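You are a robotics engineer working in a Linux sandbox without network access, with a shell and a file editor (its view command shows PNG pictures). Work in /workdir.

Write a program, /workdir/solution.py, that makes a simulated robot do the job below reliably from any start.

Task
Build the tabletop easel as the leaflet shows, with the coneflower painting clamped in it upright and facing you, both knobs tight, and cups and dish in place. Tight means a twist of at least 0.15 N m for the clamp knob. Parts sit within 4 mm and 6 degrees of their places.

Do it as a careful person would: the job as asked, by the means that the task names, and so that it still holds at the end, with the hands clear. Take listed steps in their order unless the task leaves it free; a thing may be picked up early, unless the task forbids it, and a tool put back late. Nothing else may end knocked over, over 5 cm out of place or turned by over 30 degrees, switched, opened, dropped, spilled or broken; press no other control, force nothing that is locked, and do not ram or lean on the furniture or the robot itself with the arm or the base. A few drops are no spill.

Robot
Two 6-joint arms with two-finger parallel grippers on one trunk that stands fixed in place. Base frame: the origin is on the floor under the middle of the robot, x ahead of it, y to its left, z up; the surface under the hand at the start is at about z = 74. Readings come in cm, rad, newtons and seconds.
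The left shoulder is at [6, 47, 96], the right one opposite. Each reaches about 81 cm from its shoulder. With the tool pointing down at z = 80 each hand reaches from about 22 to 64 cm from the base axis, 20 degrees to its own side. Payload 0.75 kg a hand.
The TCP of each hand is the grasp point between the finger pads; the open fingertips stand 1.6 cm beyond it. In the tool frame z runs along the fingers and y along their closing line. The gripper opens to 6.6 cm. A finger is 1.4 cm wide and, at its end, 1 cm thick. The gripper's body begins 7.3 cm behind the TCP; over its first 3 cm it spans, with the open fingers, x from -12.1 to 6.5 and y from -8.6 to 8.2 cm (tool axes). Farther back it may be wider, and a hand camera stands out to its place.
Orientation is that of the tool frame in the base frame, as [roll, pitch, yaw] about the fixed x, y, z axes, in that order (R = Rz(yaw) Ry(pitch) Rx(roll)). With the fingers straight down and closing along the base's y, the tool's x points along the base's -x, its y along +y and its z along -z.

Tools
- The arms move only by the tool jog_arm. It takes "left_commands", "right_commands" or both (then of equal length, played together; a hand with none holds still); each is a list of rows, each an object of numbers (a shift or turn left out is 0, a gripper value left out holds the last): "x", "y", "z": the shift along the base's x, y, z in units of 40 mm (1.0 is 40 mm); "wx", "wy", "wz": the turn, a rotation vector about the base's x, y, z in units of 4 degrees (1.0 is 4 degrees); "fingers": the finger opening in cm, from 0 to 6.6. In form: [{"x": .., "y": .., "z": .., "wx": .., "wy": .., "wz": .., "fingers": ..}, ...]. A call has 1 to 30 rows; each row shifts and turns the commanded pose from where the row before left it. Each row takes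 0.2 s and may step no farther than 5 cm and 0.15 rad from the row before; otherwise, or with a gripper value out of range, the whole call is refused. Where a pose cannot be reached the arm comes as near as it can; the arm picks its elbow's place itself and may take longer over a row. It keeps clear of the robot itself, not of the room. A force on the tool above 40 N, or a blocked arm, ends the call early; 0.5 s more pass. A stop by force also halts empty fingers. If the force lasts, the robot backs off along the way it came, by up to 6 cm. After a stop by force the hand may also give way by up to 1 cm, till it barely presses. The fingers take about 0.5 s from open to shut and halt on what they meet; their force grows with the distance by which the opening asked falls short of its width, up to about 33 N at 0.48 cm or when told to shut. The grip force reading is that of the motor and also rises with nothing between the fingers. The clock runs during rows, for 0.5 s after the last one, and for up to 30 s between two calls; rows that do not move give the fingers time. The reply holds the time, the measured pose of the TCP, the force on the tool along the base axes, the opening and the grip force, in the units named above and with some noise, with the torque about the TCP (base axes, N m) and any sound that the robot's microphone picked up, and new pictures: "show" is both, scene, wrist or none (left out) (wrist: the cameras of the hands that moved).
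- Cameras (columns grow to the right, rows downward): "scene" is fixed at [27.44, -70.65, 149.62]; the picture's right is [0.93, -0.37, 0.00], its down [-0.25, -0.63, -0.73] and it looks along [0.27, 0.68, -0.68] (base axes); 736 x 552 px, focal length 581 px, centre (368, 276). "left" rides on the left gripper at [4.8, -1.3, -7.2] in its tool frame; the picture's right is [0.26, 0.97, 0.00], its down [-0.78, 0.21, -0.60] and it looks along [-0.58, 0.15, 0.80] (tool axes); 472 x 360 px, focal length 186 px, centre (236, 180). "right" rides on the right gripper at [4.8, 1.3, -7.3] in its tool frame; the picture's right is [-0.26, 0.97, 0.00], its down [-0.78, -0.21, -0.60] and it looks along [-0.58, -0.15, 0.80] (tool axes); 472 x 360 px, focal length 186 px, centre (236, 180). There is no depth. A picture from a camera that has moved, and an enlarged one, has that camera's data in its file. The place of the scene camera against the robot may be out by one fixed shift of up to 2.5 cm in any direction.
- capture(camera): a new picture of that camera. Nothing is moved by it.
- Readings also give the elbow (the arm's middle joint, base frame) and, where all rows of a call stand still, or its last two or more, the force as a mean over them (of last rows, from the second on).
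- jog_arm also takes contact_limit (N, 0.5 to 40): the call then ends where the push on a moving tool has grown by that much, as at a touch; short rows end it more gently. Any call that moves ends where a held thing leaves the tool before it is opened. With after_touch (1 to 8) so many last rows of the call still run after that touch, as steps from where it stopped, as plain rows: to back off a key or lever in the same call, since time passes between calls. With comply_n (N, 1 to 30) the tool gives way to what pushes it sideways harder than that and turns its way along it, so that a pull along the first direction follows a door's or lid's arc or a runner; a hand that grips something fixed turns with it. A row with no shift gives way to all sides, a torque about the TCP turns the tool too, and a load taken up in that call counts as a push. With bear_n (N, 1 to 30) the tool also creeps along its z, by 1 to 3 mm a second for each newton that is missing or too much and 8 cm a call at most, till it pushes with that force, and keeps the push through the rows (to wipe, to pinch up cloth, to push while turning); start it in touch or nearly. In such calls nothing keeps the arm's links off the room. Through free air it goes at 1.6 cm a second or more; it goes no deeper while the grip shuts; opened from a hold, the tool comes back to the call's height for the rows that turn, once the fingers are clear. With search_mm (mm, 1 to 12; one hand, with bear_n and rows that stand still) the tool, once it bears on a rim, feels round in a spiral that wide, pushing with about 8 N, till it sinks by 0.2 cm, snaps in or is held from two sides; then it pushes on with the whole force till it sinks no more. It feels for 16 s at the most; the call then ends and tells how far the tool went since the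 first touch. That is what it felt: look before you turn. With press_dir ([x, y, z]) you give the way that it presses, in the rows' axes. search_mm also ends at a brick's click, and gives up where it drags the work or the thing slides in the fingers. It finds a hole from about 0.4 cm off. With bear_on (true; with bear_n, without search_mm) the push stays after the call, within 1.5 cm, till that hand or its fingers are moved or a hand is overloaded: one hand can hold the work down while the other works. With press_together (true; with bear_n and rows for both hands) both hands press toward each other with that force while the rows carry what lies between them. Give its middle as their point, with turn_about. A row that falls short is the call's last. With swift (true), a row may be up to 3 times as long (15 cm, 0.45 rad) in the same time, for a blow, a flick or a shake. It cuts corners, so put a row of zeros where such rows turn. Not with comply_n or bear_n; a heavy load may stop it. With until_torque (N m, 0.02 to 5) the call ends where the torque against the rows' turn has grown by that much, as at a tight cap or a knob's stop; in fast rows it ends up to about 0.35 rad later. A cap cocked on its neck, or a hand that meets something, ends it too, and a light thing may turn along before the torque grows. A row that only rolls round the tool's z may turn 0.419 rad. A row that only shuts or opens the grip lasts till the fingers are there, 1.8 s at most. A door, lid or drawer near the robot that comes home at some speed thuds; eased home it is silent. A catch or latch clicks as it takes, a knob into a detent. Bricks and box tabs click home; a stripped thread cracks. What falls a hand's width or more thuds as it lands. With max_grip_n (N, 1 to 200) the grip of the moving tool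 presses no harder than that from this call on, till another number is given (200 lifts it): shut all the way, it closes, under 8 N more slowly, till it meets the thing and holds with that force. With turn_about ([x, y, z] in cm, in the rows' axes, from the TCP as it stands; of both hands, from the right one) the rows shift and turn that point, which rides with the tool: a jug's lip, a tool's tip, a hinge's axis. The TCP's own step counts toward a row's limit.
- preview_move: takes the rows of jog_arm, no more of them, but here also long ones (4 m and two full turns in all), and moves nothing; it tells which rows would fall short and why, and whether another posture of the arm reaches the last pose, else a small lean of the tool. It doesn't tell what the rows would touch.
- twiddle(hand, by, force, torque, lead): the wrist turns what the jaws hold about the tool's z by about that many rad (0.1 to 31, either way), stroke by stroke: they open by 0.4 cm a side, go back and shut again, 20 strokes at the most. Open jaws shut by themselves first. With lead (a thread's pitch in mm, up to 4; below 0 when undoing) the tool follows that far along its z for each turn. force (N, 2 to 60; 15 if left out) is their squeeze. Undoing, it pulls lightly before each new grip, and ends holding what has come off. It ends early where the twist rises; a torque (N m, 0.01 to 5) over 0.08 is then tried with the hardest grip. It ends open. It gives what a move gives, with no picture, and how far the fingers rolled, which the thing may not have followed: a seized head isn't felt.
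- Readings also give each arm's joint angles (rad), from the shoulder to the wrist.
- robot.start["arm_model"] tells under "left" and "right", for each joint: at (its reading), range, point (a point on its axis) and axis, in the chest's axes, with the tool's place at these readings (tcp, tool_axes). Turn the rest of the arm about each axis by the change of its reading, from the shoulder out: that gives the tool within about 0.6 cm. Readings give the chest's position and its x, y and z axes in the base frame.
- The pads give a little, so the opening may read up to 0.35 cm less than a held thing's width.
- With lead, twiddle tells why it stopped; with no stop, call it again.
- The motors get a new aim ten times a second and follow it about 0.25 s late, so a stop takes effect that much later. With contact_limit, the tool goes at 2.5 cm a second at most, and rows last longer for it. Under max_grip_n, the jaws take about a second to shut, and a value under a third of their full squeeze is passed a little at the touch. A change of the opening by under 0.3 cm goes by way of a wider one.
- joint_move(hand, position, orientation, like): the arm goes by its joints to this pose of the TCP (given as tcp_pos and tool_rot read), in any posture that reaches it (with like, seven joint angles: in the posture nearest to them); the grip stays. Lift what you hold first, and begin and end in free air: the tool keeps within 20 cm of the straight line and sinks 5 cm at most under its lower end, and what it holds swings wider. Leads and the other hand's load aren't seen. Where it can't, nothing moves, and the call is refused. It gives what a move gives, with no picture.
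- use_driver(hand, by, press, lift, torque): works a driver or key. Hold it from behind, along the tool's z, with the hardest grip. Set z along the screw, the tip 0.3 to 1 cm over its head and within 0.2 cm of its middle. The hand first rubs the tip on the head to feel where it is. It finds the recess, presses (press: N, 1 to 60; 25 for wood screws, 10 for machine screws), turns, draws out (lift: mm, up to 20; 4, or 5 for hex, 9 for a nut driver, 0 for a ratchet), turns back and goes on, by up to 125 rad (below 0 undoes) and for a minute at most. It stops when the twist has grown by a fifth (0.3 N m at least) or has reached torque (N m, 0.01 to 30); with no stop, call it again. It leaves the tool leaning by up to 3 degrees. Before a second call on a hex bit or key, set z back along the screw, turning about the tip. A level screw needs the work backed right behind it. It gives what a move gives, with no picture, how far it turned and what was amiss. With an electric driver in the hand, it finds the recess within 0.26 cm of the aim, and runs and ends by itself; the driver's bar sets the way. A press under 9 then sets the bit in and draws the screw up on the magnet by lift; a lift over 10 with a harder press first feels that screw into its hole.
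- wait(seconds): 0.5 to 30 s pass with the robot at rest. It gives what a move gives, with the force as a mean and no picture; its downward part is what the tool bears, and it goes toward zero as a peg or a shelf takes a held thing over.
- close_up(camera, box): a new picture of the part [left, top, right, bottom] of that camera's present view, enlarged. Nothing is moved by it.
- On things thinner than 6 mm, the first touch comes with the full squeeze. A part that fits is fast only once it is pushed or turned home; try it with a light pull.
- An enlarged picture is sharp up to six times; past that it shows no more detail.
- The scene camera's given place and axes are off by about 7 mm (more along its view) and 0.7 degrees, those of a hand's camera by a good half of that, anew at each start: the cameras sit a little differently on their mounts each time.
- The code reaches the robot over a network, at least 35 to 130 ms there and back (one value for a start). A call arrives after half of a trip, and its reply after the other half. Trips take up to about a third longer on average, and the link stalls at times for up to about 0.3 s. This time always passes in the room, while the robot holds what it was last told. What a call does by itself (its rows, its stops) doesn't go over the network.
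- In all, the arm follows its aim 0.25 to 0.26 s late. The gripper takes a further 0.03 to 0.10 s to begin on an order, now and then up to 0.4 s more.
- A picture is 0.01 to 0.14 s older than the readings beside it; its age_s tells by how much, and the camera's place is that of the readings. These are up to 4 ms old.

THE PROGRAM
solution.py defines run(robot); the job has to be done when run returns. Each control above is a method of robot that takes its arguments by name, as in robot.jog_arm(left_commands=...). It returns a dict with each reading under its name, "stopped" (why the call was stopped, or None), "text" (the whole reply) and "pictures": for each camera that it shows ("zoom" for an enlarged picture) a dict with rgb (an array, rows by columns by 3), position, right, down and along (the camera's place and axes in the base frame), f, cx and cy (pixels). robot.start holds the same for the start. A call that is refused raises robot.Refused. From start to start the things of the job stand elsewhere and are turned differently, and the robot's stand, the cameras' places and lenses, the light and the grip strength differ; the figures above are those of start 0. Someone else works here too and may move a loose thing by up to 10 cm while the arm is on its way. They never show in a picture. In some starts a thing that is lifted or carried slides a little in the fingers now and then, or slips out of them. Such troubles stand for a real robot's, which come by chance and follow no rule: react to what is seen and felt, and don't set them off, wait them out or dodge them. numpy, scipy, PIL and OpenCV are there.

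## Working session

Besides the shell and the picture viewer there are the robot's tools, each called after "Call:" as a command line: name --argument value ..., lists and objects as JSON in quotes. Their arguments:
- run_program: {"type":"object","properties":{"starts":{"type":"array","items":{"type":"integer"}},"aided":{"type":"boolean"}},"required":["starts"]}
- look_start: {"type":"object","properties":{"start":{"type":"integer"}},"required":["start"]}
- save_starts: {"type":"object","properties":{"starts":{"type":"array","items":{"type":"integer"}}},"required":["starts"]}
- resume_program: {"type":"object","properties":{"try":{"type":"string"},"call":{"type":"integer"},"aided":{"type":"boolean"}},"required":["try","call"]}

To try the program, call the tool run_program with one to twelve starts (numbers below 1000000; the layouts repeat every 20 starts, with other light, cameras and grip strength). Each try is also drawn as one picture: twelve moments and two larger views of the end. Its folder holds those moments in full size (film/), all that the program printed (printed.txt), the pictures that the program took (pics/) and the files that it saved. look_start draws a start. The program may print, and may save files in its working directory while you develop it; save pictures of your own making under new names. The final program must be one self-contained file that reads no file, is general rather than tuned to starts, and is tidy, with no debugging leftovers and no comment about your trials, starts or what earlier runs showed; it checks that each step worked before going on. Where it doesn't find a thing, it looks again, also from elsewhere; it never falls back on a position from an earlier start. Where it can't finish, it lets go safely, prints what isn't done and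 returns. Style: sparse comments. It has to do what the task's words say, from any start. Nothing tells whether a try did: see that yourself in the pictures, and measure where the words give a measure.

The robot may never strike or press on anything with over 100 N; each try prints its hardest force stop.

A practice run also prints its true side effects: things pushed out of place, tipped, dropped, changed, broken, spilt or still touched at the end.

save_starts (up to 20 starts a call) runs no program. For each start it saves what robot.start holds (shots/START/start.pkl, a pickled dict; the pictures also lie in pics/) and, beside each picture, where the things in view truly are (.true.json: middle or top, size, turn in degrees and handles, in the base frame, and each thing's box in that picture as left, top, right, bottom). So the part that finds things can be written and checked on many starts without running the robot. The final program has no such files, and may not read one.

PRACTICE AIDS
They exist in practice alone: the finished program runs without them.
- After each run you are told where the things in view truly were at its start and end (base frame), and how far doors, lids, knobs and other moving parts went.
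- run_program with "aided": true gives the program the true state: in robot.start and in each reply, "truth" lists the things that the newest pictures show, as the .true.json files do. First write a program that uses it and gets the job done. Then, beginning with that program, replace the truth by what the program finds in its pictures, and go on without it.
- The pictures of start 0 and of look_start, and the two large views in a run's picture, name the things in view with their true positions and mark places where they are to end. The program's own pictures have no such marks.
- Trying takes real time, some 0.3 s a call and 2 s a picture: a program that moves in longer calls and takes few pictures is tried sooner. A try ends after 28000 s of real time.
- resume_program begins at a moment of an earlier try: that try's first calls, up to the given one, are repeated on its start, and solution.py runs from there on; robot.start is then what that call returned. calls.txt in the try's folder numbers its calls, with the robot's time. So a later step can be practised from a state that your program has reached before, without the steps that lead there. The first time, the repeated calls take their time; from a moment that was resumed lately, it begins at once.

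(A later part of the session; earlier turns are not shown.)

View /workdir/v/a.png

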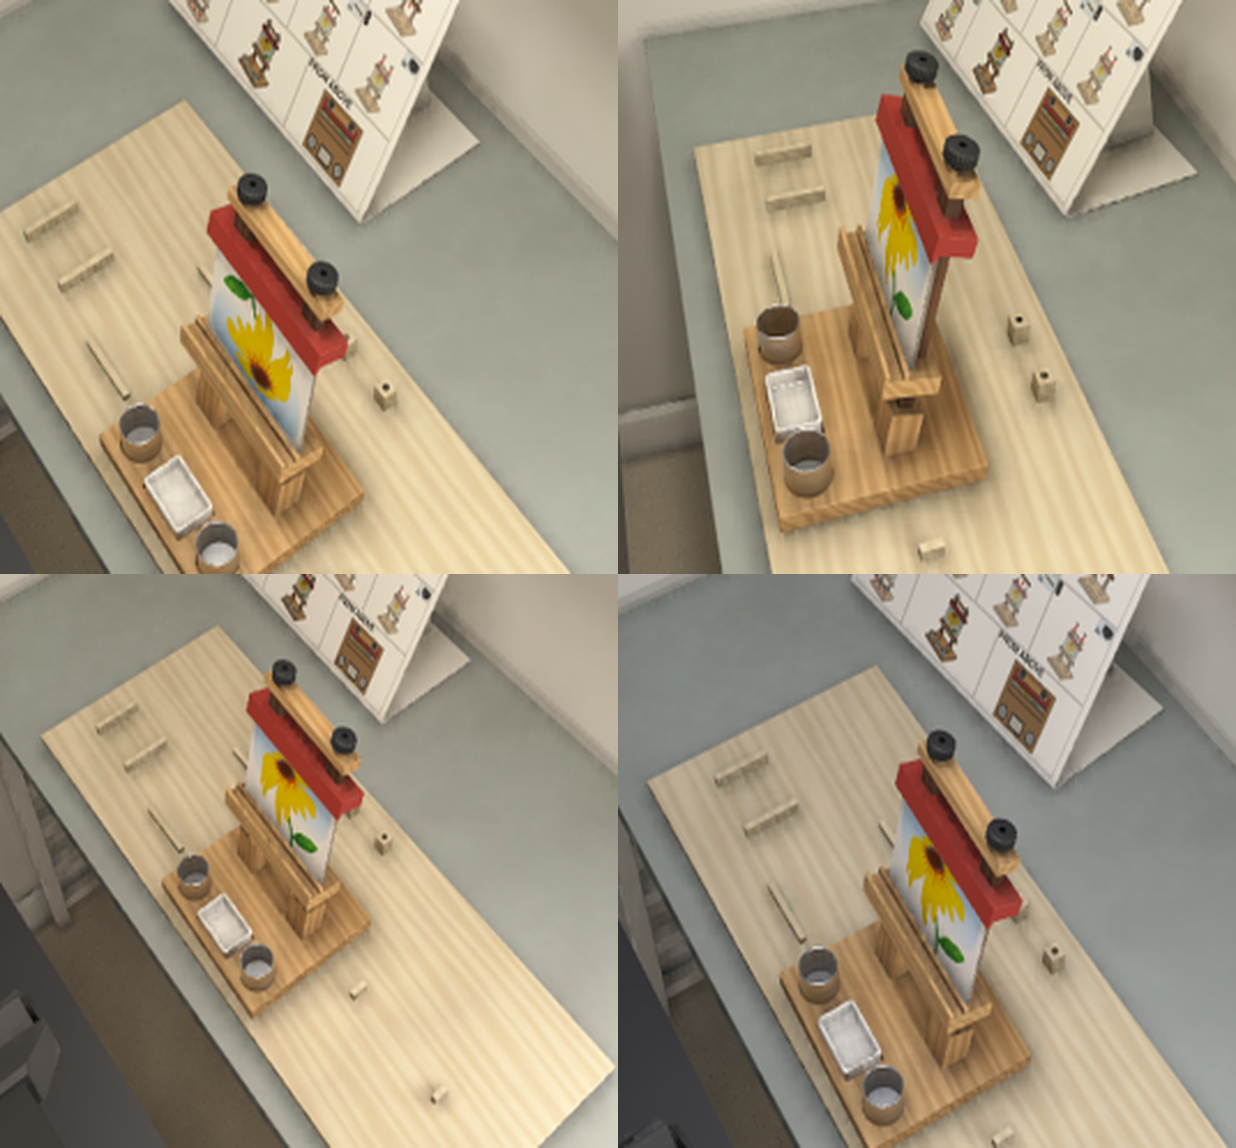

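```bash
cd /workdir; cat src/b_parts.py src/c_vision.py src/d_find.py
```

```text
# ---------------------------------------------------------------- the kit and the gripper
# Each part has x towards the easel's back, y to its left and z up, as it sits in the finished easel.

TABLE_Z, BOARD_Z = 74.0, 75.1
PLATE, SPAN, LEAN = 1.75, 5.5, 12.0
SOCKET, SHAFT, SHOULDER, STUD, PEG_HOLE = 3.8, 23.3, 23.55, 25.4, 6.5
FRAME = shift(2.159, 0, 2.093) @ turn(Y, LEAN)
SIDES = (1, -1)


def socket_block(y):
    top = apply(FRAME, box((-1.49, 1.49), (y - 1.785, y + 1.785), (SOCKET,)))
    return np.vstack([top, top - np.outer(top[:, 2] - PLATE, FRAME[:3, 2] / FRAME[2, 2])])


def bar(xs, zs, half=8.8):
    return box(xs, (-half, half), zs)


def slots():
    return [box((-0.77, 0.77), (s * SPAN - 1.07, s * SPAN + 1.07), (0, 1.6)) for s in SIDES]


RESTS = ([box((-9.5, -2.5), (y - 0.39, y + 0.39), (0, 1.4)) for y in (28.72, 36.72)]
         + [box((x - 0.39, x + 0.39), (13.4, 21.4), (0, 0.8)) for x in (-10, 5)]
         + [box((-3.9, -1.72), (y - 0.39, y + 0.39), (0, 1.2)) for y in (-16, -31)]
         + [box((11.7, 13.5), (s * 3.5 - 0.9, s * 3.5 + 0.9), (0, 2.2)) for s in SIDES])
UPRIGHT = ([np.vstack([bar((-0.69, 0.69), (0, SHAFT), 0.99), bar((-0.48, 0.48), (SHOULDER,), 0.78)]),
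            lathe([(0.285, SHOULDER), (0.285, STUD)], sides=12)],
           [apply(shift(z=PEG_HOLE) @ turn(Y, 90), lathe([(0.33, -0.7), (0.33, 0.7)], sides=16))])
MARKS = Shape(*UPRIGHT, step=0.05, keep=lambda P: (np.abs(P[:, 1]) < 0.4) & (P[:, 2] > 1) & (np.abs(P[:, 2] - SHOULDER) > 0.3))
SHAPES = {
    'board': Shape([box((-16.5, 16.5), (-42, 42), (TABLE_Z - BOARD_Z, 0))], step=0.4, blur=0.2),
    'rests': Shape(RESTS, [lathe([(0.33, 0.5), (0.33, 2.2)], 12.6, s * 3.5) for s in SIDES], blur=0.05),
    'leaflet': Shape([box((0, 0.3), (-21, 21), (0, 29.7))], step=0.5, blur=0.2),
    'base': Shape([box((-9.65, 9.65), (-10.5, 10.5), (0, PLATE))] + [socket_block(s * SPAN) for s in SIDES],
                  [apply(FRAME @ shift(y=s * SPAN), bar((-0.72, 0.72), (0, SOCKET), 1.02)) for s in SIDES]
                  + [lathe([(2.19, PLATE - 0.7), (2.19, PLATE)], -6.365, s * 7.21) for s in SIDES]
                  + [bar((-8.65, -4.08), (PLATE - 0.7, PLATE), 3.39)]),
    'upright': Shape(*UPRIGHT, step=0.1),
    'peg': Shape([lathe([(0.62, 0), (0.7, 0.08), (0.7, 1.42), (0.62, 1.5)]),
                  lathe([(0.17, -2), (0.285, -1.82), (0.285, 0)], sides=16)], step=0.06),
    'ledge': Shape([bar((-3.6, 1.5), (0, 1.6)), bar((-3.6, -3.15), (1.6, 2.28)), bar((-1.9, -1.45), (1.6, 2.28))], slots()),
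    'painting': Shape([bar((-0.2, 0.2), (0, 11), 8)]),
    'clamp': Shape([bar((-1.9, 1.5), (0, 1.6)), bar((-1.9, -1.45), (-0.7, 0))], slots()),
    'rail': Shape([bar((-1.2, 1.2), (0, 1.2), 7.5)], [lathe([(0.39, 0), (0.39, 1.2)], 0, s * SPAN, 16) for s in SIDES]),
    'knob': Shape([lathe([(1.25, 0.42), (1.34, 0.52), (1.34, 1.5), (1.25, 1.6)]), lathe([(0.75, 0), (0.75, 0.42)])],
                  [lathe([(0.32, 0), (0.32, 1.6)], sides=16)], step=0.1, blur=0.055, rough=True),
    'cup': Shape([lathe([(1.9, 0), (2.1, 0.2), (2.1, 3.6)])], [lathe([(1.95, 0.3), (1.95, 3.6)])], blur=0.05),
    'dish': Shape([np.vstack([prism(octagon(2.2, 3.3, 0.3), (0.15, 1.62)), prism(octagon(2.07, 3.17, 0.26), (0, 1.75))])],
                  [box((-1.9, 1.9), (-3, 3), (0.3, 1.75))], blur=0.07,
                  keep=lambda P: (np.abs(P[:, :2]) > (2, 3.1)).any(1) ^ (P[:, 2] > 1.74)),
}


def tip_shape(side):
    """The edges of a finger that the hand's own camera sees."""
    wedge = np.vstack([box((-0.21, 0.815), (0.02, 0.08), (1.56,)), box((-2.51, 2.07), (0.636, 3.13), (-5,))])
    window = np.vstack([box((0.173,), (0.188, 0.932), (-0.265,)), box((-1.5, 1.136), (0.633, 3.133), (-5,))])

    def telling(P):
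        inner = side * P[:, 1] < 0.04 + 0.094 * (1.56 - P[:, 2])
        near = P[:, 0] > 0.77 + 0.191 * (1.56 - P[:, 2])
        return (P[:, 2] > np.where(P[:, 0] < 0.17, -4.6, np.where(inner, -3.2, -2))) & (inner | near)

    return Shape([wedge * (1, side, 1)], [window * (1, side, 1)], step=0.08, keep=telling)


def finger_section(back):
    return box((-max(0.7, 0.25 + 0.36 * back), 0.7 + 0.22 * back + 0.9 * (back > 6)),
               (0.08 * min(back, 6.5) * (back > 2), np.clip(0.1 + 0.47 * back, 1, 3.2)), (1.6 - back,))


def gripper_shape(side):
    return Shape([box((-2.3, 2.3), (-7.75, 7.75), (-10, -7.7)), box((-2, 2), (-8.3, 8.3), (-10.3, -9)),
                  box((-3.1, 3.1), (-3.9, 3.9), (-17, -7.8)), box((-12.1, -3), (-2.3, 2.3), (-14, -7.6)),
                  box((3, 6.5), (-2.7 * side, 0.1 * side), (-10, -7.4)), box((-2.7, 2.7), (-2.7, 2.7), (-23, -17))], step=None)


PAD = np.array((0, 0, 1.0))
CUTS = (0, 0.9, 1.9, 2.9, 4, 5.6, 7.2)
TIPS = {s: tip_shape(s) for s in SIDES}
FINGERS = {s: Shape([np.vstack([finger_section(a), finger_section(b)]) * (1, s, 1) for a, b in zip(CUTS, CUTS[1:])], step=None)
           for s in SIDES}
FINGER_BALLS = np.array([(*corner, 0) for back in CUTS for corner in finger_section(back)]
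                        + [(*finger_section(b).mean(0), 0.2 * b) for b in (1.1, 2, 3.2, 4.7, 6.4)])
WRIST_BALLS = np.array([(0, 0, -20, 4.6)])
FOREARM_BALLS = np.array([(x, 0, 0, 4.8) for x in range(2, 30, 5)])
UPPER_ARM = Shape([box((-3, 7), (-4, 4), (0, 33))], step=None)
FOREARM = Shape([box((-3, 17), (-4.3, 4.3), (-3, 3)), box((17, 32), (-3.4, 3.4), (-2.8, 2.8))], step=None)
MOUNTS = {1: nudge(np.array((4.8, -1.3, -7.33, -0.5445, -0.4177, 1.2643))),
          -1: nudge(np.array((4.8, 1.3, -7.33, -0.4497, -0.5806, 1.759)))}
TRUNK = Shape([box((-30, 18), (-62, 62), (0, 84.5)), box((-30, -4), (-32, 32), (84, 160))], step=None)
STAND = Shape([box((0, 18.5), (-62, 62), (70, 84.5))] + [lathe([(7, 84), (7, 99)], 6, s * 47, 8) for s in SIDES], step=None)
TABLE = Shape([box((-20.7, 46), (-70, 70), (-9, TABLE_Z - BOARD_Z))], step=None)
ROOM = Shape([box((-60, 46), (72, 90), (-9, 90)), box((26, 46), (-70, 70), (44, 90))], step=None)


# ---------------------------------------------------------------- fitting shapes to pictures

SLACK = spread(0.015, 0.1)


def stated_pose(picture):
    u, _, vt = np.linalg.svd(np.array([picture['right'], picture['down'], picture['along']], float).T)
    return pose(picture['position'], u @ vt)


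class View:
    """A picture, the body that its camera rides on and the bodies of the robot that may be in the way."""

    def __init__(self, picture, camera, screens=()):
        self.camera, self.source, self.screens, self.f = camera, camera, list(screens), picture['f']
        self.c = np.array([picture['cx'], picture['cy']]) - 0.5
        self.rgb = np.asarray(picture['rgb'], np.float32)
        self.size = np.array(self.rgb.shape[1::-1])
        self.tones, self.maps = {}, {}

    def tone(self, stride=1):
        if stride not in self.tones:
            self.tones[stride] = cv2.GaussianBlur(16 * np.sqrt(self.rgb + 4), (0, 0), 0.6 * stride)
        return self.tones[stride]

    def freeze(self):
        """Keeps the picture usable after the arms have moved."""
        self.camera = Body('camera', local=self.camera.T)
        self.screens = [Body(b.name, b.shape, b.T) for b in self.screens]
        return self

    def pixels(self, local):
        return self.f * local[..., :2] / np.maximum(local[..., 2:], 0.1) + self.c

    def project(self, points):
        return self.pixels(apply(inv(self.camera.T), points))

    def within(self, uv, margin=2):
        return np.all((uv > margin) & (uv < self.size - 1 - margin), -1)

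    def rays(self, uv):
        flat = (np.asarray(uv, float) - self.c) / self.f
        return np.concatenate([flat, np.ones_like(flat[..., :1])], -1) @ self.camera.T[:3, :3].T

    def on_level(self, uv, z):
        eye, rays = self.camera.T[:3, 3], self.rays(uv)
        return eye + rays * (z - eye[2]) / np.minimum(rays[..., 2:], -1e-3)

    def sample(self, image, uv):
        flat = np.asarray(uv, np.float32).reshape(-1, 2)
        padded = np.vstack([flat, np.zeros((1024 - len(flat) % 1024, 2), np.float32)]).reshape(-1, 1024, 2)
        values = cv2.remap(image, padded, None, cv2.INTER_LINEAR, borderMode=cv2.BORDER_REPLICATE)
        return values.reshape(-1, *image.shape[2:])[:len(flat)].reshape(*uv.shape[:-1], *image.shape[2:])

    def crossings(self, uv, normal, reach, stride):
        """Offsets, in strides, and strengths of the picture's edges along each normal."""
        steps, normal = np.arange(-reach - 2, reach + 3), normal * stride
        lines = uv[:, None] + steps[:, None] * normal[:, None]
        side = (normal[:, ::-1] * (1, -1))[:, None]
        strips = self.sample(self.tone(stride), np.array([lines + k * side for k in (-2, -1, 0, 1, 2)]))
        mean = strips.mean(0)
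        slope = norm(mean[:, 2:] - mean[:, :-2], axis=-1) / 2
        askew = norm(strips[3, :, 1:-1] - strips[1, :, 1:-1], axis=-1) / 2
        a, b, c = slope[:, :-2], slope[:, 1:-1], slope[:, 2:]
        peak = (b > a) & (b >= c) & (askew[:, 1:-1] < 0.5 * b + 1.5) & self.within(lines[:, 2:-2], 1)
        strength = np.where(peak, b ** 2 / (b ** 2 + 5.0 ** 2) * (1 + 0.1 * np.log1p(b)) / 1.4, 0)
        where = steps[2:-2] + 0.5 * (a - c) / np.minimum(a - 2 * b + c, -1e-6) * peak
        best = np.argsort(-strength, axis=1)[:, :3 + reach // 3]
        return np.take_along_axis(where, best, 1), np.take_along_axis(strength, best, 1)

    def edge_maps(self, level):
        """For each of eight directions, the edges with that normal, in a picture shrunk 2 ** level times."""
        if level not in self.maps:
            if level:
                layers = [cv2.resize(m, None, fx=0.5, fy=0.5, interpolation=cv2.INTER_AREA) for m in self.edge_maps(level - 1)[0]]
            else:
                dx, dy = (cv2.Sobel(self.tone(), -1, *d) / 8 for d in ((1, 0), (0, 1)))
                xx, xy, yy = (cv2.GaussianBlur(cv2.transform(a * b, np.ones((1, 3))), (0, 0), 0.8)
                              for a, b in ((dx, dx), (dx, dy), (dy, dy)))
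                power = np.hypot(xx - yy, 2 * xy) + np.float32(1e-6)
                cos, sin, strength = (xx - yy) / power, 2 * xy / power, power / (power + 16)
                layers = [0.5 + float(np.cos(a) / 2) * cos + float(np.sin(a) / 2) * sin for a in np.arange(8) * np.pi / 4]
                layers = [(255 * strength * (m * m * m) ** 2).astype(np.uint8) for m in layers]
            cross = cv2.getStructuringElement(cv2.MORPH_CROSS, (3, 3))
            layers = np.array([cv2.dilate(m, cross) for m in layers])
            soft = np.array([cv2.GaussianBlur(m, (0, 0), 0.8) for m in layers], np.int16)
            self.maps[level] = layers, soft - (soft.sum(0) // 13).astype(np.int16)
        return self.maps[level]

    def edge_score(self, uv, normal, level):
        maps = self.edge_maps(level)[1]
        bins = np.rint(np.arctan2(normal[..., 1], normal[..., 0]) * 8 / np.pi).astype(int) % 8
        at = ((uv + 0.5) / 2 ** level).astype(int)
        u, v = np.clip(at[..., 0], 0, maps.shape[2] - 1), np.clip(at[..., 1], 0, maps.shape[1] - 1)
        return maps[bins, v, u] * ((u == at[..., 0]) & (v == at[..., 1])) / 255


class Outline:
    """The edge points of a body that a view shows."""

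    def __init__(self, view, body, blockers, gap=5, most=260):
        self.view, self.body = view, body
        shape, T = body.shape, inv(view.camera.T) @ body.T
        sight = shape.P - inv(T)[:3, 3]
        local = apply(T, shape.P)
        rim = np.sum(sight * shape.n1, 1) * np.sum(sight * shape.n2, 1) < 0
        self.index = np.flatnonzero((local[:, 2] > 1) & view.within(view.pixels(local)) & (rim | ~shape.soft))
        if len(self.index):
            self.update()
            gap = max(gap, 0.012 * view.f * shape.radius / np.median(self.depth))
            cells = np.c_[self.uv // gap, np.arctan2(*self.normal.T) % np.pi // 0.8, self.depth // 1.5].astype(int)
            index = self.index[np.unique(cells @ (1, 1000, 10 ** 6, 10 ** 7), return_index=True)[1]]
            others = [b for b in blockers if b is not body]
            index = index[~hidden(view.camera.T[:3, 3], apply(body.T, shape.P[index]), view.screens + [body] + others)]
            self.index = RANDOM.permutation(index)[:most]
        self.update()
        blur = shape.blur * view.f / self.depth
        self.stride = int(np.clip(np.median(blur), 1, 4)) if len(blur) and shape.rough else 1
        self.blur = blur / self.stride

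    def update(self):
        """Pixels, normals, and how the pixels move with a twist about the body's centre."""
        shape, view = self.body.shape, self.view
        T, P = inv(view.camera.T) @ self.body.T, shape.P[self.index]
        local = apply(T, P)
        self.uv, self.depth = view.pixels(local), local[:, 2]
        by_point = (T[:2, :3] - (local[:, :2] / local[:, 2:])[:, :, None] * T[2, :3]) * (view.f / self.depth)[:, None, None]
        self.normal = unit(np.einsum('nij,nj->ni', by_point, shape.along[self.index])[:, ::-1] * (1, -1))
        self.rates = np.concatenate([by_point, np.cross((P - shape.centre)[:, None], by_point)], 2)

    def links(self, belief):
        return belief.rates(self.body, self.view.camera, self.body.T @ pose(self.body.shape.centre))


def fit(belief, views, bodies, blockers, least=0.45):
    """Moves all that is uncertain until the bodies' edges lie on those in the pictures, or else leaves it be.
    Returns the share of edge points that match, and their number."""
    def outlines():
        found = [Outline(v, b, blockers) for v in views for b in bodies]
        return [o for o in found if len(o.index) > 3]

    saved, sets, results = belief.save(), outlines(), []
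    if not sets:
        return 0.0, 0
    leap, leaps, wander = coarse_step(belief, sets)
    for drift in (leap, 0 * leap) if leaps > 1.5 else (leap,):
        belief.move(drift)
        fitted = sets
        for reach in (7, 4, 2) if wander > 1.5 else (4, 2):
            fitted = (outlines() or fitted) if wander > 4 and reach != 4 and drift.any() else fitted
            step, share, P = fine_step(belief, fitted, drift, reach)
            belief.move(step)
            drift = drift + step
        belief.P = (P + P.T) / 2
        odds = drift @ np.linalg.solve(saved[0] + 1e-10 * np.eye(len(P)), drift)
        results.append((share - 0.003 * odds, share, sum(len(o.index) for o in fitted), belief.save()))
        belief.restore(saved)
    _, share, count, best = max(results, key=first)
    if share >= least:
        belief.restore(best)
    return share, count


def fine_step(belief, sets, drift, reach):
    """The step that best lays the edge points on the edges within reach pixels; the share that match; the covariance."""
    for o in sets:
        o.update()
    P, B = belief.P, np.array([o.links(belief) for o in sets])
    owner = np.concatenate([np.full(len(o.index), k) for k, o in enumerate(sets)])
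    starts = np.flatnonzero(np.diff(owner, prepend=-1))
    J = np.vstack([np.einsum('ni,nij->nj', o.normal, o.rates) / o.stride for o in sets])
    where, strength = map(np.vstack, zip(*(o.view.crossings(o.uv, o.normal, reach, o.stride) for o in sets)))
    noise = np.concatenate([1 + o.blur ** 2 for o in sets])
    used = np.flatnonzero(np.abs(B).max((0, 1)) > 0)
    B, twist = B[:, :, used], np.zeros((len(sets), 6))
    for width in np.geomspace(reach / 2, max(reach / 4, 0.6), 6):
        error = where - np.sum(J * twist[owner], 1, keepdims=True)
        pull = strength * np.exp(-0.5 * (error / width) ** 2)
        aim = (pull * where).sum(1) / (pull.sum(1) + 1e-9)
        weighted = J * (pull.sum(1) / (pull.sum(1) + 0.15) / (noise + width ** 2) / 2)[:, None]
        own = np.add.reduceat(weighted[:, :, None] * J[:, None], starts)
        ease = inv(np.eye(6) + own @ SLACK)
        own, pulls = ease @ own, ease @ np.add.reduceat(weighted * aim[:, None], starts)[..., None]
        info = (B.swapaxes(1, 2) @ own @ B).sum(0)
        gain = P[:, used] @ inv(np.eye(len(used)) + info @ P[np.ix_(used, used)])
        step = gain @ ((B.swapaxes(1, 2) @ pulls).sum(0)[:, 0] + info @ drift[used]) - drift
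        twist = B @ step[used]
        twist = twist + (pulls - own @ twist[..., None])[..., 0] @ SLACK
    share = np.mean((np.minimum(strength * 2, 1) * np.exp(-0.5 * error ** 2 / noise[:, None])).max(1))
    return step, share, P - gain @ info @ P[used]


def matches(views, body, blockers):
    """For each edge point of the body that the views show, how well the picture bears it out."""
    found = [np.zeros(0)]
    for o in (Outline(view, body, blockers, 2.5, 900) for view in views):
        if len(o.index):
            where, strength = o.view.crossings(o.uv, o.normal, 2, o.stride)
            found.append((np.minimum(strength * 1.6, 1) * np.exp(-0.5 * where ** 2 / (0.6 + o.blur[:, None] ** 2))).max(1))
    return np.concatenate(found)


def coarse_step(belief, sets):
    """A random search for the likely step that best lays the edges on the pictures' own.
    Also returns by how many pixels it moves them, and by how many they might have been off."""
    root = np.linalg.cholesky(belief.P + 1e-10 * np.eye(len(belief.P)))
    thin = max(sum(len(o.index) for o in sets) // 300, 1)
    rates = [o.rates[::thin] @ (o.links(belief) @ root) for o in sets]
    flat = np.concatenate(rates).reshape(-1, len(root))
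    _, spans, ways = np.linalg.svd(flat.T @ flat / len(flat), hermitian=True)
    wander, ways = np.sqrt(spans.sum()), ways[spans > 0.4]
    rates, best = [(r @ ways.T).astype(np.float32) for r in rates], np.zeros((1, len(ways)))
    for scale in (1.3, 0.8, 0.45, 0.25, 0.12, 0.06):
        if wander * scale < 2 or not len(ways):
            break
        level = int(np.clip(np.log2(wander * scale / 3), 0, 3))
        tries = np.vstack([best, best[RANDOM.integers(len(best), size=500)] + scale * RANDOM.normal(size=(500, len(ways)))])
        score = sum(o.view.edge_score(o.uv[::thin] + np.tensordot(tries, r, (1, 2)), o.normal[::thin], level).sum(1)
                    for o, r in zip(sets, rates)) * 2 / len(flat)
        best = tries[np.argsort(0.002 * np.sum(tries ** 2, 1) - score)[:10]]
    return root @ ways.T @ best[0], np.sqrt(2 * np.mean((flat @ ways.T @ best[0]) ** 2)), wander


# ---------------------------------------------------------------- finding the parts

# Logarithms of red to green, blue to green and brightness against the board's, then their spreads.
OAK = (0.13, -0.16, -0.1), (0.05, 0.08, 0.4)
WHITE = (-0.06, 0.15, 0.15), (0.05, 0.07, 0.3)
TINTS = {'base': OAK, 'ledge': OAK, 'rail': OAK, 'dish': WHITE, 'painting': WHITE,
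         'upright': ((0.21, -0.06, -0.7), (0.08, 0.1, 0.35)), 'clamp': ((0.62, 0.09, -0.35), (0.2, 0.15, 0.5)),
         'peg': ((0.17, -0.85, -0.3), (0.14, 0.35, 0.6)), 'cup': ((-0.06, 0.13, -0.55), (0.05, 0.1, 0.5)),
         'knob': ((-0.09, 0.18, -1.25), (0.08, 0.12, 0.4)), 'petal': ((0.06, -2.4, 0.1), (0.12, 1.0, 0.5)),
         'leaf': ((-0.7, -0.75, -0.65), (0.35, 0.5, 0.5))}
PICTURE = {'petal': box((-0.2,), (-1, 0.5, 2, 3.5), (5.5, 6.5)), 'leaf': box((-0.2,), (-3.4, -4.6), (2.9,)),
           'painting': box((-0.2,), (-7, -4, 3, 7), (0.7,))}
UPS = {'base': [Z], 'upright': [-X, -X, Y], 'painting': [-X], 'ledge': [Z, Z, Z, -Z, X, -X],
       'clamp': [Z, Z, Z, -Z, X, -X], 'rail': [Z, Z, X], 'dish': [Z, Z, Z, -Z], 'cup': [Z, Z, Z, X, -Z],
       'knob': [Z, -Z, X], 'peg': [Z, Z, -Z, X, X]}
FLIPS = {name: [turn(axis, 180, SHAPES[name].centre) for axis in axes]
         for name, axes in (('clamp', (X, Y, Z)), ('ledge', (Z,)), ('knob', (X,)), ('cup', (X,)), ('dish', (X,)))}
FLIPS['upright'] = [turn(Y, 180, Z * SHAFT / 2) @ turn(Z, 180), turn(Z, 90)]
KIT = ['base', 'upright', 'upright', 'painting', 'clamp', 'ledge', 'rail', 'dish', 'cup', 'cup', 'knob', 'knob', 'peg', 'peg']
ROUND, TWOFOLD = ('cup', 'knob', 'peg'), ('rail', 'dish')
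AROUND = np.float32(turn(Z, np.arange(0, 360, 15))[:, :3, 0])
SIGHTS = unit(RANDOM.normal(size=(150, 3)))


def tints(view):
    r, g, b = np.log(cv2.GaussianBlur(view.rgb, (0, 0), 0.7) + 6).transpose(2, 0, 1)
    return np.dstack([r - g, b - g, (r + g) / 2])


def silhouette(view, bodies):
    mask = np.zeros(view.size[::-1], np.uint8)
    for body in bodies:
        for solid in body.shape.solids:
            local = apply(inv(view.camera.T) @ body.T, solid.corners)
            if local[:, 2].max() > 1:
                uv = view.pixels(np.maximum(local, (-np.inf, -np.inf, 1))).round().astype(np.int32)
                cv2.fillConvexPoly(mask, cv2.convexHull(uv), 1)
    return mask


class Pattern:
    """A few of a shape's edge points with the directions from which each shows, and points of known colour."""

    def __init__(self, name):
        self.name, self.shape = name, SHAPES[name]
        shape = self.shape
        index = np.r_[RANDOM.permutation(np.flatnonzero(~shape.soft))[:110], RANDOM.permutation(np.flatnonzero(shape.soft))[:90]]
        self.P, self.along, self.n1, self.n2, self.soft = (a[index] for a in (shape.P, shape.along, shape.n1, shape.n2, shape.soft))
        self.shows = np.array([~shape.hides(shape.centre + 90 * way, self.P) for way in SIGHTS])
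        inner = RANDOM.uniform(shape.corners.min(0), shape.corners.max(0), (900, 3))
        inner = inner[shape.inside(inner)]
        self.patches = PICTURE if name == 'painting' else {name: inner[:50]}
        self.weight = inner.mean(0) - shape.centre if name == 'peg' else np.zeros(3)
        feet = shape.P[~shape.soft]
        feet = feet[np.unique(feet // min(0.6, shape.radius / 4), axis=0, return_index=True)[1]]
        extra = {'base': feet[:0], 'painting': box((-0.2, 0.2), np.arange(-8, 8, 0.9), np.arange(0, 11, 0.9))}.get(name, feet)
        self.feet = np.vstack([shape.corners, extra]).astype(np.float32)

    def visible(self, eyes):
        a, b = (np.sum(self.P * n, 1) - eyes @ n.T for n in (self.n1, self.n2))
        return np.where(self.soft, a * b < 0, self.shows[np.argmax((eyes - self.shape.centre) @ SIGHTS.T, 1)])


PATTERNS = {name: Pattern(name) for name in UPS}


class Ground:
    """The heights of what a part may lie on."""

    def __init__(self, bodies):
        self.middle, self.heights = bodies[0].T[:2, 3], np.full((600, 400), TABLE_Z - 9, np.float32)
        tops = [apply(body.T, solid.corners) for body in bodies for solid in body.shape.solids]
        for top in sorted(tops, key=lambda corners: corners[:, 2].max()):
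            cv2.fillConvexPoly(self.heights, cv2.convexHull(self.cells(top).astype(np.int32)), float(top[:, 2].max()))

    def cells(self, points):
        return np.clip((points[..., :2] - self.middle) * 4 + (200.5, 300.5), 0, (399, 599)).astype(int)

    def height(self, points):
        cells = self.cells(points)
        return self.heights[cells[..., 1], cells[..., 0]]

    def rest(self, pattern, places, R, ways=AROUND[::4], margin=-0.1):
        """Poses with these turns and their centres over these places, lowered till they touch; and how far from
        lying steady each is."""
        arms = (pattern.feet - np.float32(pattern.shape.centre)) @ np.float32(R).swapaxes(1, 2)
        gaps = arms[..., 2] - self.height(arms + np.float32(places[:, None]))
        lowest = gaps.min(1)
        arms -= np.float32(R @ pattern.weight)[:, None]
        wobble = np.max([(gaps + 9 * (arms @ way < margin)).min(1) for way in ways], 0) - lowest
        return pose(np.c_[places[:, :2], -lowest] - R @ pattern.shape.centre, R), wobble

    def level(self, name, T, margin=-0.1, drop=0.7):
        """The pose near T in which a part would lie level and steady, if there is one."""
        ups, centre = np.array(UPS[name]), apply(T, SHAPES[name].centre)
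        up = T[:3, :3] @ ups[np.argmax(ups @ T[2, :3])]
        (level,), (wobble,) = self.rest(PATTERNS[name], centre[None], (swing(up, Z) @ T[:3, :3])[None], AROUND, margin)
        if wobble < 0.12 and up[2] > 0.85 and abs(apply(level, SHAPES[name].centre)[2] - centre[2]) < drop:
            return level


class Search:
    """Looks for parts that lie on the table or the board, in views whose cameras have been placed."""

    def __init__(self, views, board, leaflet, ground, known):
        self.views, self.board, self.leaflet, self.ground, self.known = views, board.T, leaflet.T, ground, list(known)
        self.clear = [1 - cv2.dilate(silhouette(v, v.screens), np.ones((9, 9))) for v in views]
        self.tints = [tints(v) for v in views]
        wood = [t[silhouette(v, [board]) * clear > silhouette(v, known)] for v, t, clear in zip(views, self.tints, self.clear)]
        for view, tint in zip(views, self.tints):
            same = np.vstack([w[::7] for v, w in zip(views, wood) if v.source == view.source])
            tint -= np.median(same, 0) if len(same) > 50 else (0.08, -0.2, 5.2)

    def score(self, pattern, T, likeness, blur):
        edges, colour, centres = np.zeros((2, len(T), 4)), np.zeros((2, len(T))), apply(T, pattern.shape.centre)
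        for k, view in enumerate(self.views):
            scale = view.f / np.median(norm(centres - view.camera.T[:3, 3], axis=1))
            some = np.flatnonzero(view.within(view.project(centres), -0.5 * scale * pattern.shape.radius))
            if len(some):
                local = inv(view.camera.T) @ T[some]
                owner, point = np.nonzero(pattern.visible(inv(local)[:, :3, 3]))
                uv, ahead = (view.pixels(apply(local, P)[owner, point]) for P in (pattern.P, pattern.P + 0.2 * pattern.along))
                seen = view.sample(self.clear[k], uv) * view.within(uv)
                normal = (ahead - uv)[:, ::-1] * (1, -1)
                match = view.edge_score(uv, normal, int(np.clip(np.log2(blur * scale / 1.5), 0, 3)))
                group = 4 * owner + np.rint(np.arctan2(*normal.T) * 4 / np.pi).astype(int) % 4
                edges[:, some] += [np.bincount(group, w, 4 * len(some)).reshape(-1, 4) for w in (match * seen, seen)]
                for tint, points in pattern.patches.items():
                    uv = view.pixels(apply(local, points))
                    seen = view.sample(self.clear[k], uv) * view.within(uv)
                    colour[:, some] += (view.sample(likeness[tint][k], uv) * seen).mean(1), seen.mean(1)
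        weight = edges[1] ** 0.3
        outline = np.sum(weight * np.sqrt(np.maximum(edges[0], 0) / (edges[1] + 2)), 1) / (weight.sum(1) + 0.3)
        return outline ** 2 * colour[0] / (colour[1] + 0.2)

    def candidates(self, name, near=None, radius=0.0):
        """The likeliest poses of a part, with their scores."""
        pattern, shape = PATTERNS[name], SHAPES[name]
        taken = [cv2.dilate(silhouette(v, self.known), np.ones((3, 3))) for v in self.views]
        likeness = {key: [np.exp(-0.25 * cv2.transform(np.square((t - np.float32(TINTS[key][0])) / np.float32(TINTS[key][1])),
                                                       np.ones((1, 3)))) * (1 - mask) for t, mask in zip(self.tints, taken)]
                    for key in pattern.patches}
        grid = apply(self.board, box(np.arange(-20.4, 30, 0.4), np.arange(-60, 62, 0.4), (0,)))
        grid = grid[(np.abs(apply(inv(self.leaflet), grid)[:, 1]) > 20) | (apply(inv(self.leaflet), grid)[:, 0] < 0)]
        grid = grid if near is None else grid[norm((grid - near)[:, :2], axis=1) < radius]
        grid[:, 2] = self.ground.height(grid) + abs(shape.centre - shape.corners.min(0)) @ np.abs(UPS[name][0])
        weight = np.full(len(grid), 1e-9)
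        for view, like, clear in zip(self.views, next(iter(likeness.values())), self.clear):
            uv = view.project(grid)
            busy = cv2.blur(view.edge_maps(2)[0].max(0), (5, 5)) / np.float32(255)
            weight = np.maximum(weight, view.sample(like * clear, uv) ** 2 * view.sample(busy, uv / 4) ** 2 * view.within(uv))
        count = 5000 if near is None else 2000
        places = grid[RANDOM.choice(len(grid), count, p=weight / weight.sum())]
        ups = np.array(UPS[name])[RANDOM.integers(len(UPS[name]), size=count)]
        yaws = RANDOM.uniform(-180, 180, count)
        tilts = RANDOM.normal(size=(count, 3)) * (1, 1, 0) * RANDOM.choice((0, 0.9 * (name != 'base')), (count, 1)) / max(shape.radius, 2.5)
        R = rot(tilts) @ turn(Z, yaws)[:, :3, :3] @ swing(ups, Z)
        ups, fan = np.array(UPS[name]), np.arange(800) % 40
        for blur in np.geomspace(shape.radius / 4, 0.06, 7 + int(shape.radius / 4)):
            T, wobble = self.ground.rest(pattern, places, R)
            usual = np.max(T[:, 2, :3] @ ups.T * (1 - 0.03 * np.arange(len(ups))), 1)
            scores = self.score(pattern, T, likeness, blur) * usual * (usual > 0.7) / (1 + (wobble / (0.25 + blur)) ** 2)
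            best = distinct(name, T, scores, 20)
            parents = np.repeat(T[best], 40, 0)
            R, kicks = parents[:, :3, :3], RANDOM.normal(size=(800, 6)) * (fan[:, None] > 1) * 0.8 * blur
            level = swing(apply(pose(R=R), ups[np.argmax(R[:, 2] @ ups.T, 1)][:, None])[:, 0], Z) @ R
            kicks[:, 3:5] *= (name != 'base') * RANDOM.choice((0, 1, 2.5), (800, 1)) * (fan[:, None] % 3 != 1)
            R = rot(kicks[:, 3:] / shape.radius) @ np.where(fan[:, None, None] % 3 == 1, level, R)
            places = apply(parents, shape.centre) + kicks[:, :3]
        return T[best[:4]], scores[best[:4]]


def distinct(name, T, scores, most):
    """The best scoring poses that are not like a better one."""
    centres, left, best = apply(T, SHAPES[name].centre), scores.copy(), []
    for _ in range(most):
        best.append(np.argmax(left))
        angle = between(T[:, :3, 2], T[best[-1], :3, 2]) if name in ROUND else apart(T, T[best[-1]])[1]
        left[(angle < 25) & (norm(centres - centres[best[-1]], axis=1) < 0.8 + 0.2 * SHAPES[name].radius)] = -1
    return best
```

```bash
cd /workdir; cat src/f_bench.py
```

```text
# ---------------------------------------------------------------- the bench and looking at it

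class Part(Body):
    def __init__(self, name):
        super().__init__(name, SHAPES[name])
        self.found = self.placed = self.level = False
        self.side, self.source = 0, EYE

    @property
    def held(self):
        return isinstance(self.parent, Hand)

    @property
    def corners(self):
        return apply(self.T, self.shape.corners)


class Bench:
    def __init__(self, robot):
        self.robot, self.belief = robot, Belief()
        self.trunk = Body('trunk', TRUNK)
        self.stand = Body('stand', STAND, parent=self.trunk)
        self.arms = [Arm(robot, self.belief, side, self.trunk) for side in SIDES]
        for arm, other in zip(self.arms, self.arms[::-1]):
            arm.pair, arm.other = self.arms, other
        self.camera = Body('scene camera', local=stated_pose(robot.start['pictures']['scene']), parent=self.trunk)
        self.belief.forget(self.trunk, spread((2.5, 2.5, 0.5), (0.2, 0.2, 1.2)))
        self.belief.forget(self.camera, spread(1.5, 0.8))
        self.board = Body('board', SHAPES['board'], shift(47, 0, BOARD_Z))
        self.rests = Body('rests', SHAPES['rests'], parent=self.board)
        self.leaflet = Body('leaflet', SHAPES['leaflet'], shift(23, 35, TABLE_Z - BOARD_Z) @ turn(Y, 27), self.board)
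        self.table, room = Body('table', TABLE, parent=self.board), Body('room', ROOM, parent=self.board)
        self.fixed = [self.board, self.rests, self.leaflet, self.table, room, self.trunk]
        self.kit = [Part(name) for name in KIT]
        self.base = self.kit[0]
        for body in [self.leaflet] + self.kit:
            self.belief.forget(body, spread(0, 0))

    @property
    def parts(self):
        return [p for p in self.kit if p.found]

    def blockers(self):
        return self.fixed[:3] + self.parts

    def obstacles(self, arm, without=()):
        return self.fixed + arm.other.bodies + [p for p in self.parts if p is not arm.held and p not in without]

    def travel(self, arm, q, fingers=None):
        for _ in range(4):
            for knot in arm.route(q, self.obstacles(arm)):
                due = fingers is not None and not arm.held and (fingers < arm.gap or np.array_equal(knot, q))
                arm.follow([knot], fingers=fingers if due else None)
            cm, degrees = apart(arm.T, arm.fk(q))
            if np.abs(arm.q - q).max() < 0.08 or cm < 1.5 and degrees < 5 and np.abs(arm.q - q).max() < 0.4:
                return
        raise Mishap('the %s arm did not get to its place' % arm.name)

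    def park(self, arm):
        """Draws the arm back to where it is least in the scene camera's way."""
        if arm.home is None:
            homes = np.array([(yaw * arm.side, *fold) for yaw in (0, 0.3, 0.7, 1.2, 1.6) for fold in FOLDS])
            points = apply(self.board.T, box(np.arange(-20, 25, 4), np.arange(-46, 50, 4), (1, 20)))
            covered = [hidden(self.camera.T[:3, 3], points, arm.bodies_at(q)).mean() for q in homes]
            cost = covered + 0.0003 * np.arange(len(homes)) + (arm.room(homes, OPEN, self.fixed) < 2.9)
            arm.home = homes[np.argmin(cost)]
        if apart(arm.T, arm.fk(arm.home))[0] > 3 or norm(arm.q - arm.home) > 0.8:
            self.travel(arm, arm.home)

    def screens(self, arm=None):
        return arm.fingers + arm.other.bodies if arm else self.arms[0].bodies + self.arms[1].bodies + [self.stand]

    def pixels(self, arm, points):
        """Where the points lie in the whole picture of a hand's camera or the scene's, as shares of its size."""
        whole, camera = self.robot.start['pictures'][arm.name if arm else 'scene'], arm.camera if arm else self.camera
        local = apply(inv(camera.T), points)
        return whole['f'] * local[:, :2] / np.maximum(local[:, 2:], 0.1) / whole['rgb'].shape[1::-1] + 0.5

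    def shows(self, arm, points, without=()):
        """The share of the points that a hand's camera or the scene's can see."""
        eye = (arm.camera if arm else self.camera).T[:3, 3]
        covered = hidden(eye, points, self.screens(arm) + [b for b in self.blockers() if b not in without])
        return np.mean(~covered & np.all(np.abs(self.pixels(arm, points) - 0.5) < 0.48, 1))

    def snap(self, arm=None, points=None, most=5.5):
        """A view from a hand's camera or else the scene's, enlarged round the points if there are any."""
        if points is None:
            return self.crop(arm)
        uv = np.clip(self.pixels(arm, points), 0, 1)
        return self.crop(arm, (uv.min(0) + uv.max(0)) / 2, max(np.ptp(uv, axis=0).max() * 1.15, 1 / most))

    def crop(self, arm, middle=None, share=1.0):
        name = arm.name if arm else 'scene'
        if share < 0.85:
            corner, size = np.clip(middle - share / 2, 0, 1 - share), self.robot.start['pictures'][name]['rgb'].shape[1::-1]
            reply = self.robot.close_up(camera=name, box=[int(v) for v in np.r_[corner * size, (corner + share) * size]])
        else:
            reply = self.robot.capture(camera=name)
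        return View(reply['pictures']['zoom' if share < 0.85 else name], arm.camera if arm else self.camera, self.screens(arm))

    def tiles(self):
        """Enlarged scene views that cover the table."""
        uv = self.pixels(None, apply(self.board.T, box(np.arange(-20, 29, 4), np.arange(-48, 53, 4), (-1, 3))))
        uv, views = uv[np.all((uv > 0) & (uv < 1), 1)], []
        middles = box(*[np.linspace(0.2, 0.8, 13)] * 2, (0,))[:, :2]
        while len(uv):
            inside = np.abs(uv - middles[:, None]).max(2) < 0.2001
            best = np.argmax(inside.sum(1) * inside[:, np.argmax(norm(uv - uv.mean(0), axis=1))])
            views.append(self.crop(None, middles[best], 0.43))
            uv = uv[~inside[best]]
        return views

    def fit(self, views, bodies, least=0.45):
        return fit(self.belief, views, bodies, self.blockers(), least)[0] >= least

    def borne_out(self, views, part):
        """How well the views bear out the part's pose."""
        match = matches(views, part, self.blockers())
        return match.mean() if len(match) > 20 else 0.0

    def marks(self, views, part, T=EYE):
        """The evidence of an upright's stud and hole, by which its ends differ, for its pose changed by T."""
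        marks = Body('marks', MARKS, part.T @ T)
        return np.sum(matches(views, marks, [b for b in self.blockers() if b is not part]) - 0.45) if part.name == 'upright' else 0

    def belied(self, views, part, least):
        """Whether the views should show much of the part, and don't."""
        match = matches(views, part, self.blockers())
        return len(match) > max(20, 0.45 * len(matches(views, part, []))) and match.mean() < least

    def orient(self, view, without=()):
        """Places a view's camera by all that lies still in it."""
        return self.fit([view], [self.board, self.rests] + [p for p in self.parts if p not in without and not p.held], 0.35)

    def unsettle(self, part, cm):
        """Allows for the part having stirred by about that much."""
        half, middle = np.ptp(part.shape.corners, axis=0) / 2, part.T @ pose(part.shape.centre)
        if part.held:
            self.belief.loosen(part, spread((cm, 0.1 * cm, cm), (3 * cm, 12 * cm, 2 * cm)), part.parent.T @ pose(PAD))
        elif part.level:
            self.belief.loosen(part, spread((cm, cm, 0.003), (0.01, 0.01, cm / part.shape.radius / DEG)), pose(part.centre))
        else:
            self.belief.loosen(part, spread(0.7 * cm, cm / np.sqrt(half @ half - half ** 2) / DEG), middle)

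    def vantage(self, arm, points, distance, way=-Z, leeway_degrees=35):
        """Joint angles from which a hand's camera sees the points from about that distance along that way."""
        points = np.reshape(points, (-1, 3))
        sights = unit(unit(way) + RANDOM.normal(size=(700, 3)) * leeway_degrees * DEG / 2)
        ranges = distance * RANDOM.uniform(0.85, 1.25, 700)
        R = rot(sights * RANDOM.uniform(-np.pi, np.pi, (700, 1))) @ swing(unit((0, -0.3, 1)), sights)
        cameras = pose(points.mean(0) - sights * ranges[:, None], R)
        bodies = self.obstacles(arm)
        cost, q = arm.reach((cameras @ inv(arm.camera.local))[:, None], OPEN, bodies, 2.0)
        cost += 0.25 * norm((q[:, 0] - arm.q) * PACE, axis=1) + (between(sights, way) / leeway_degrees) ** 2
        best = [i for i in np.argsort(np.nan_to_num(cost, nan=np.inf))[:25] if np.isfinite(cost[i])]
        if not best:
            raise Mishap('the %s hand has no place to look from' % arm.name)
        return q[min(best, key=lambda i: cost[i] + 4 * hidden(cameras[i, :3, 3], points, bodies).mean()), 0]

    def find_board(self):
        view = self.snap()
        outlines = [Outline(view, body, [self.board], 8) for body in (self.board, self.rests)]
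        shifts = box(np.arange(-14, 14.1, 0.7), np.arange(-20, 20.1, 0.7), (0,))
        score = sum(weight * view.edge_score(view.project(apply(o.body.T, o.body.shape.P[o.index]) + shifts[:, None]),
                                             o.normal, 2).mean(1) for o, weight in zip(outlines, (1, 0.3)))
        views = [view, self.snap(None, apply(self.board.T, box((-17, 17), (-36, 40), (0,))))]
        before, start, results = self.belief.save(), self.board.local, []
        for _ in range(4):
            best = shifts[np.argmax(score)]
            score[norm(shifts - best, axis=1) < 3] = -np.inf
            self.board.local = pose(best) @ start
            share = fit(self.belief, views, [self.board, self.rests], self.blockers(), 0)[0]
            results.append((share - 0.05 * bool(results), self.board.local, self.belief.save()))
            self.belief.restore(before)
        log('BOARD',*['%.2f %s'%(r[0],r[1][:2,3]) for r in results]) #DEV
        share, self.board.local, best = max(results, key=first)
        if share < 0.4:
            raise Mishap('the board was not found')
        self.belief.restore(best)
        self.belief.loosen(self.leaflet, spread((3, 4, 0.05), (0.1, 0.7, 4)), pose(self.leaflet.T[:3, 3]))
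        found = any(self.fit([view], [self.leaflet], 0.55) for _ in range(4))
        self.leaflet.local = shift(-1.5 if found else -4) @ self.leaflet.local
        self.belief.forget(self.leaflet, spread(0, 0))

    def ground(self):
        return Ground([self.board, self.rests, self.table] + [p for p in self.parts if p is self.base and p.placed])

    def adopt(self, part, poses, views):
        """Fits the part from each of these poses, then turned over and laid level, and keeps what is borne out best."""
        before, results = self.belief.save(), [(0, 0, None, 0, None)]

        def weigh(T, favour, level=False):
            part.local, part.parent, part.found, part.level = T, None, True, level
            self.belief.forget(part, spread(0.04, 0.3))
            self.unsettle(part, 0.25)
            self.fit(views, [part], 0.3)
            match = matches(views, part, self.blockers())
            log('   ',part.name,'%.2f'%favour,len(match),'%.2f %.0f'%(np.sum(match)/(len(match)+1e-9),np.sum(match-.45)),part.T[2,:3].round(2),part.centre.round(1),'%.0f'%self.marks(views,part)) #DEV
            if len(match) > 12:
                results.append((favour * (np.sum(match - 0.45) + 4 * self.marks(views, part)), match.mean(), part.T, favour, self.belief.save()))
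            self.belief.restore(before)

        for T, favour in poses:
            weigh(T, favour)
        _, share, T, favour, _ = max(results, key=first)
        for flip in FLIPS.get(part.name, ()) if share > 0.45 else ():
            weigh(T @ flip, favour * (0.8 if (T @ flip - T)[2, :3] @ UPS[part.name][0] < -1 else 1))
        for _, share, T, favour, _ in sorted(results, key=first)[-2:]:
            level = self.ground().level(part.name, T) if share > 0.45 else None
            if level is not None:
                weigh(level, 1.25 * favour, True)
        _, share, _, _, best = max(results, key=first)
        if share > 0.58:
            self.belief.restore(best)
        return share > 0.58

    def seek(self, parts, views, last=None):
        """Looks for these parts in the views: everywhere, or round the pose in which one was last known."""
        search = Search(views, self.board, self.leaflet, self.ground(), [p for p in self.parts if p is not self.base or not p.placed])
        for part in parts:
            for _ in range(2):
                poses, scores = search.candidates(part.name, None if last is None else apply(last, part.shape.centre), 14)
                likely = [(T, s) for T, s in zip(poses, scores) if s > max(0.65 * scores[0], 0.12)]
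                if self.adopt(part, likely + ([] if last is None else [(last, max(scores[0], 0.12))]), views):
                    search.known.append(part)
                    sight = unit(part.centre - views[0].camera.T[:3, 3])
                    self.belief.loosen(part, spread((0, 0, 0.05 if part.level else 0.35), 0), pose(part.centre, swing(Z, sight)))
                    break

    def survey(self):
        """Checks that the loose parts lie where they were thought to, and finds those that don't."""
        for arm in self.arms:
            self.park(arm)
        views = self.tiles()
        for view in views:
            self.orient(view)
        for part in self.parts:
            if part.parent is None and not part.placed:
                self.unsettle(part, 0.1)
                self.fit(views, [part], 0.55)
                part.found = not self.belied(views, part, 0.55)
        self.seek([p for p in self.kit if not p.found], views)

    def hunt(self):
        """Looks for the missing parts again, from new places."""
        self.survey()
        for arm in self.arms:
            for place in RANDOM.permutation(box((-10, 2, 15), (3, 24, 44), (0,)))[:, :2]:
                if len(self.parts) < len(self.kit) and not arm.held:
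                    with contextlib.suppress(Mishap):
                        self.scan(arm, [place], 26)
            self.park(arm)

    def scan(self, arm, places, distance=34):
        """Looks at these places on the board with a hand's camera, for the parts that are still missing too."""
        for x, y in places:
            self.travel(arm, self.vantage(arm, apply(self.board.T, (x, y * arm.side, 0)), distance), OPEN)
            view = self.snap(arm)
            if self.orient(view) and len(self.parts) < len(self.kit):
                self.seek([p for p in self.kit if not p.found], [view])

    def gauge_camera(self, arm):
        """Finds how the hand's camera sits, from the fingers at two openings."""
        for gap in (2.0, OPEN):
            arm.grip(gap)
            arm.send([{}])
            view = self.snap(arm)
            view.screens = arm.tips
            fit(self.belief, [view], arm.tips, [])

    def get_bearings(self):
        for arm in self.arms:
            self.park(arm)
        self.find_board()
        for arm in self.arms:
            arm.home = None
        self.survey()
        for arm in self.arms:
            self.gauge_camera(arm)
            self.scan(arm, ((-8, 8), (14, 10), (12, 32), (-8, 30)))
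            self.park(arm)
        if len(self.parts) < len(self.kit):
            self.hunt()
```

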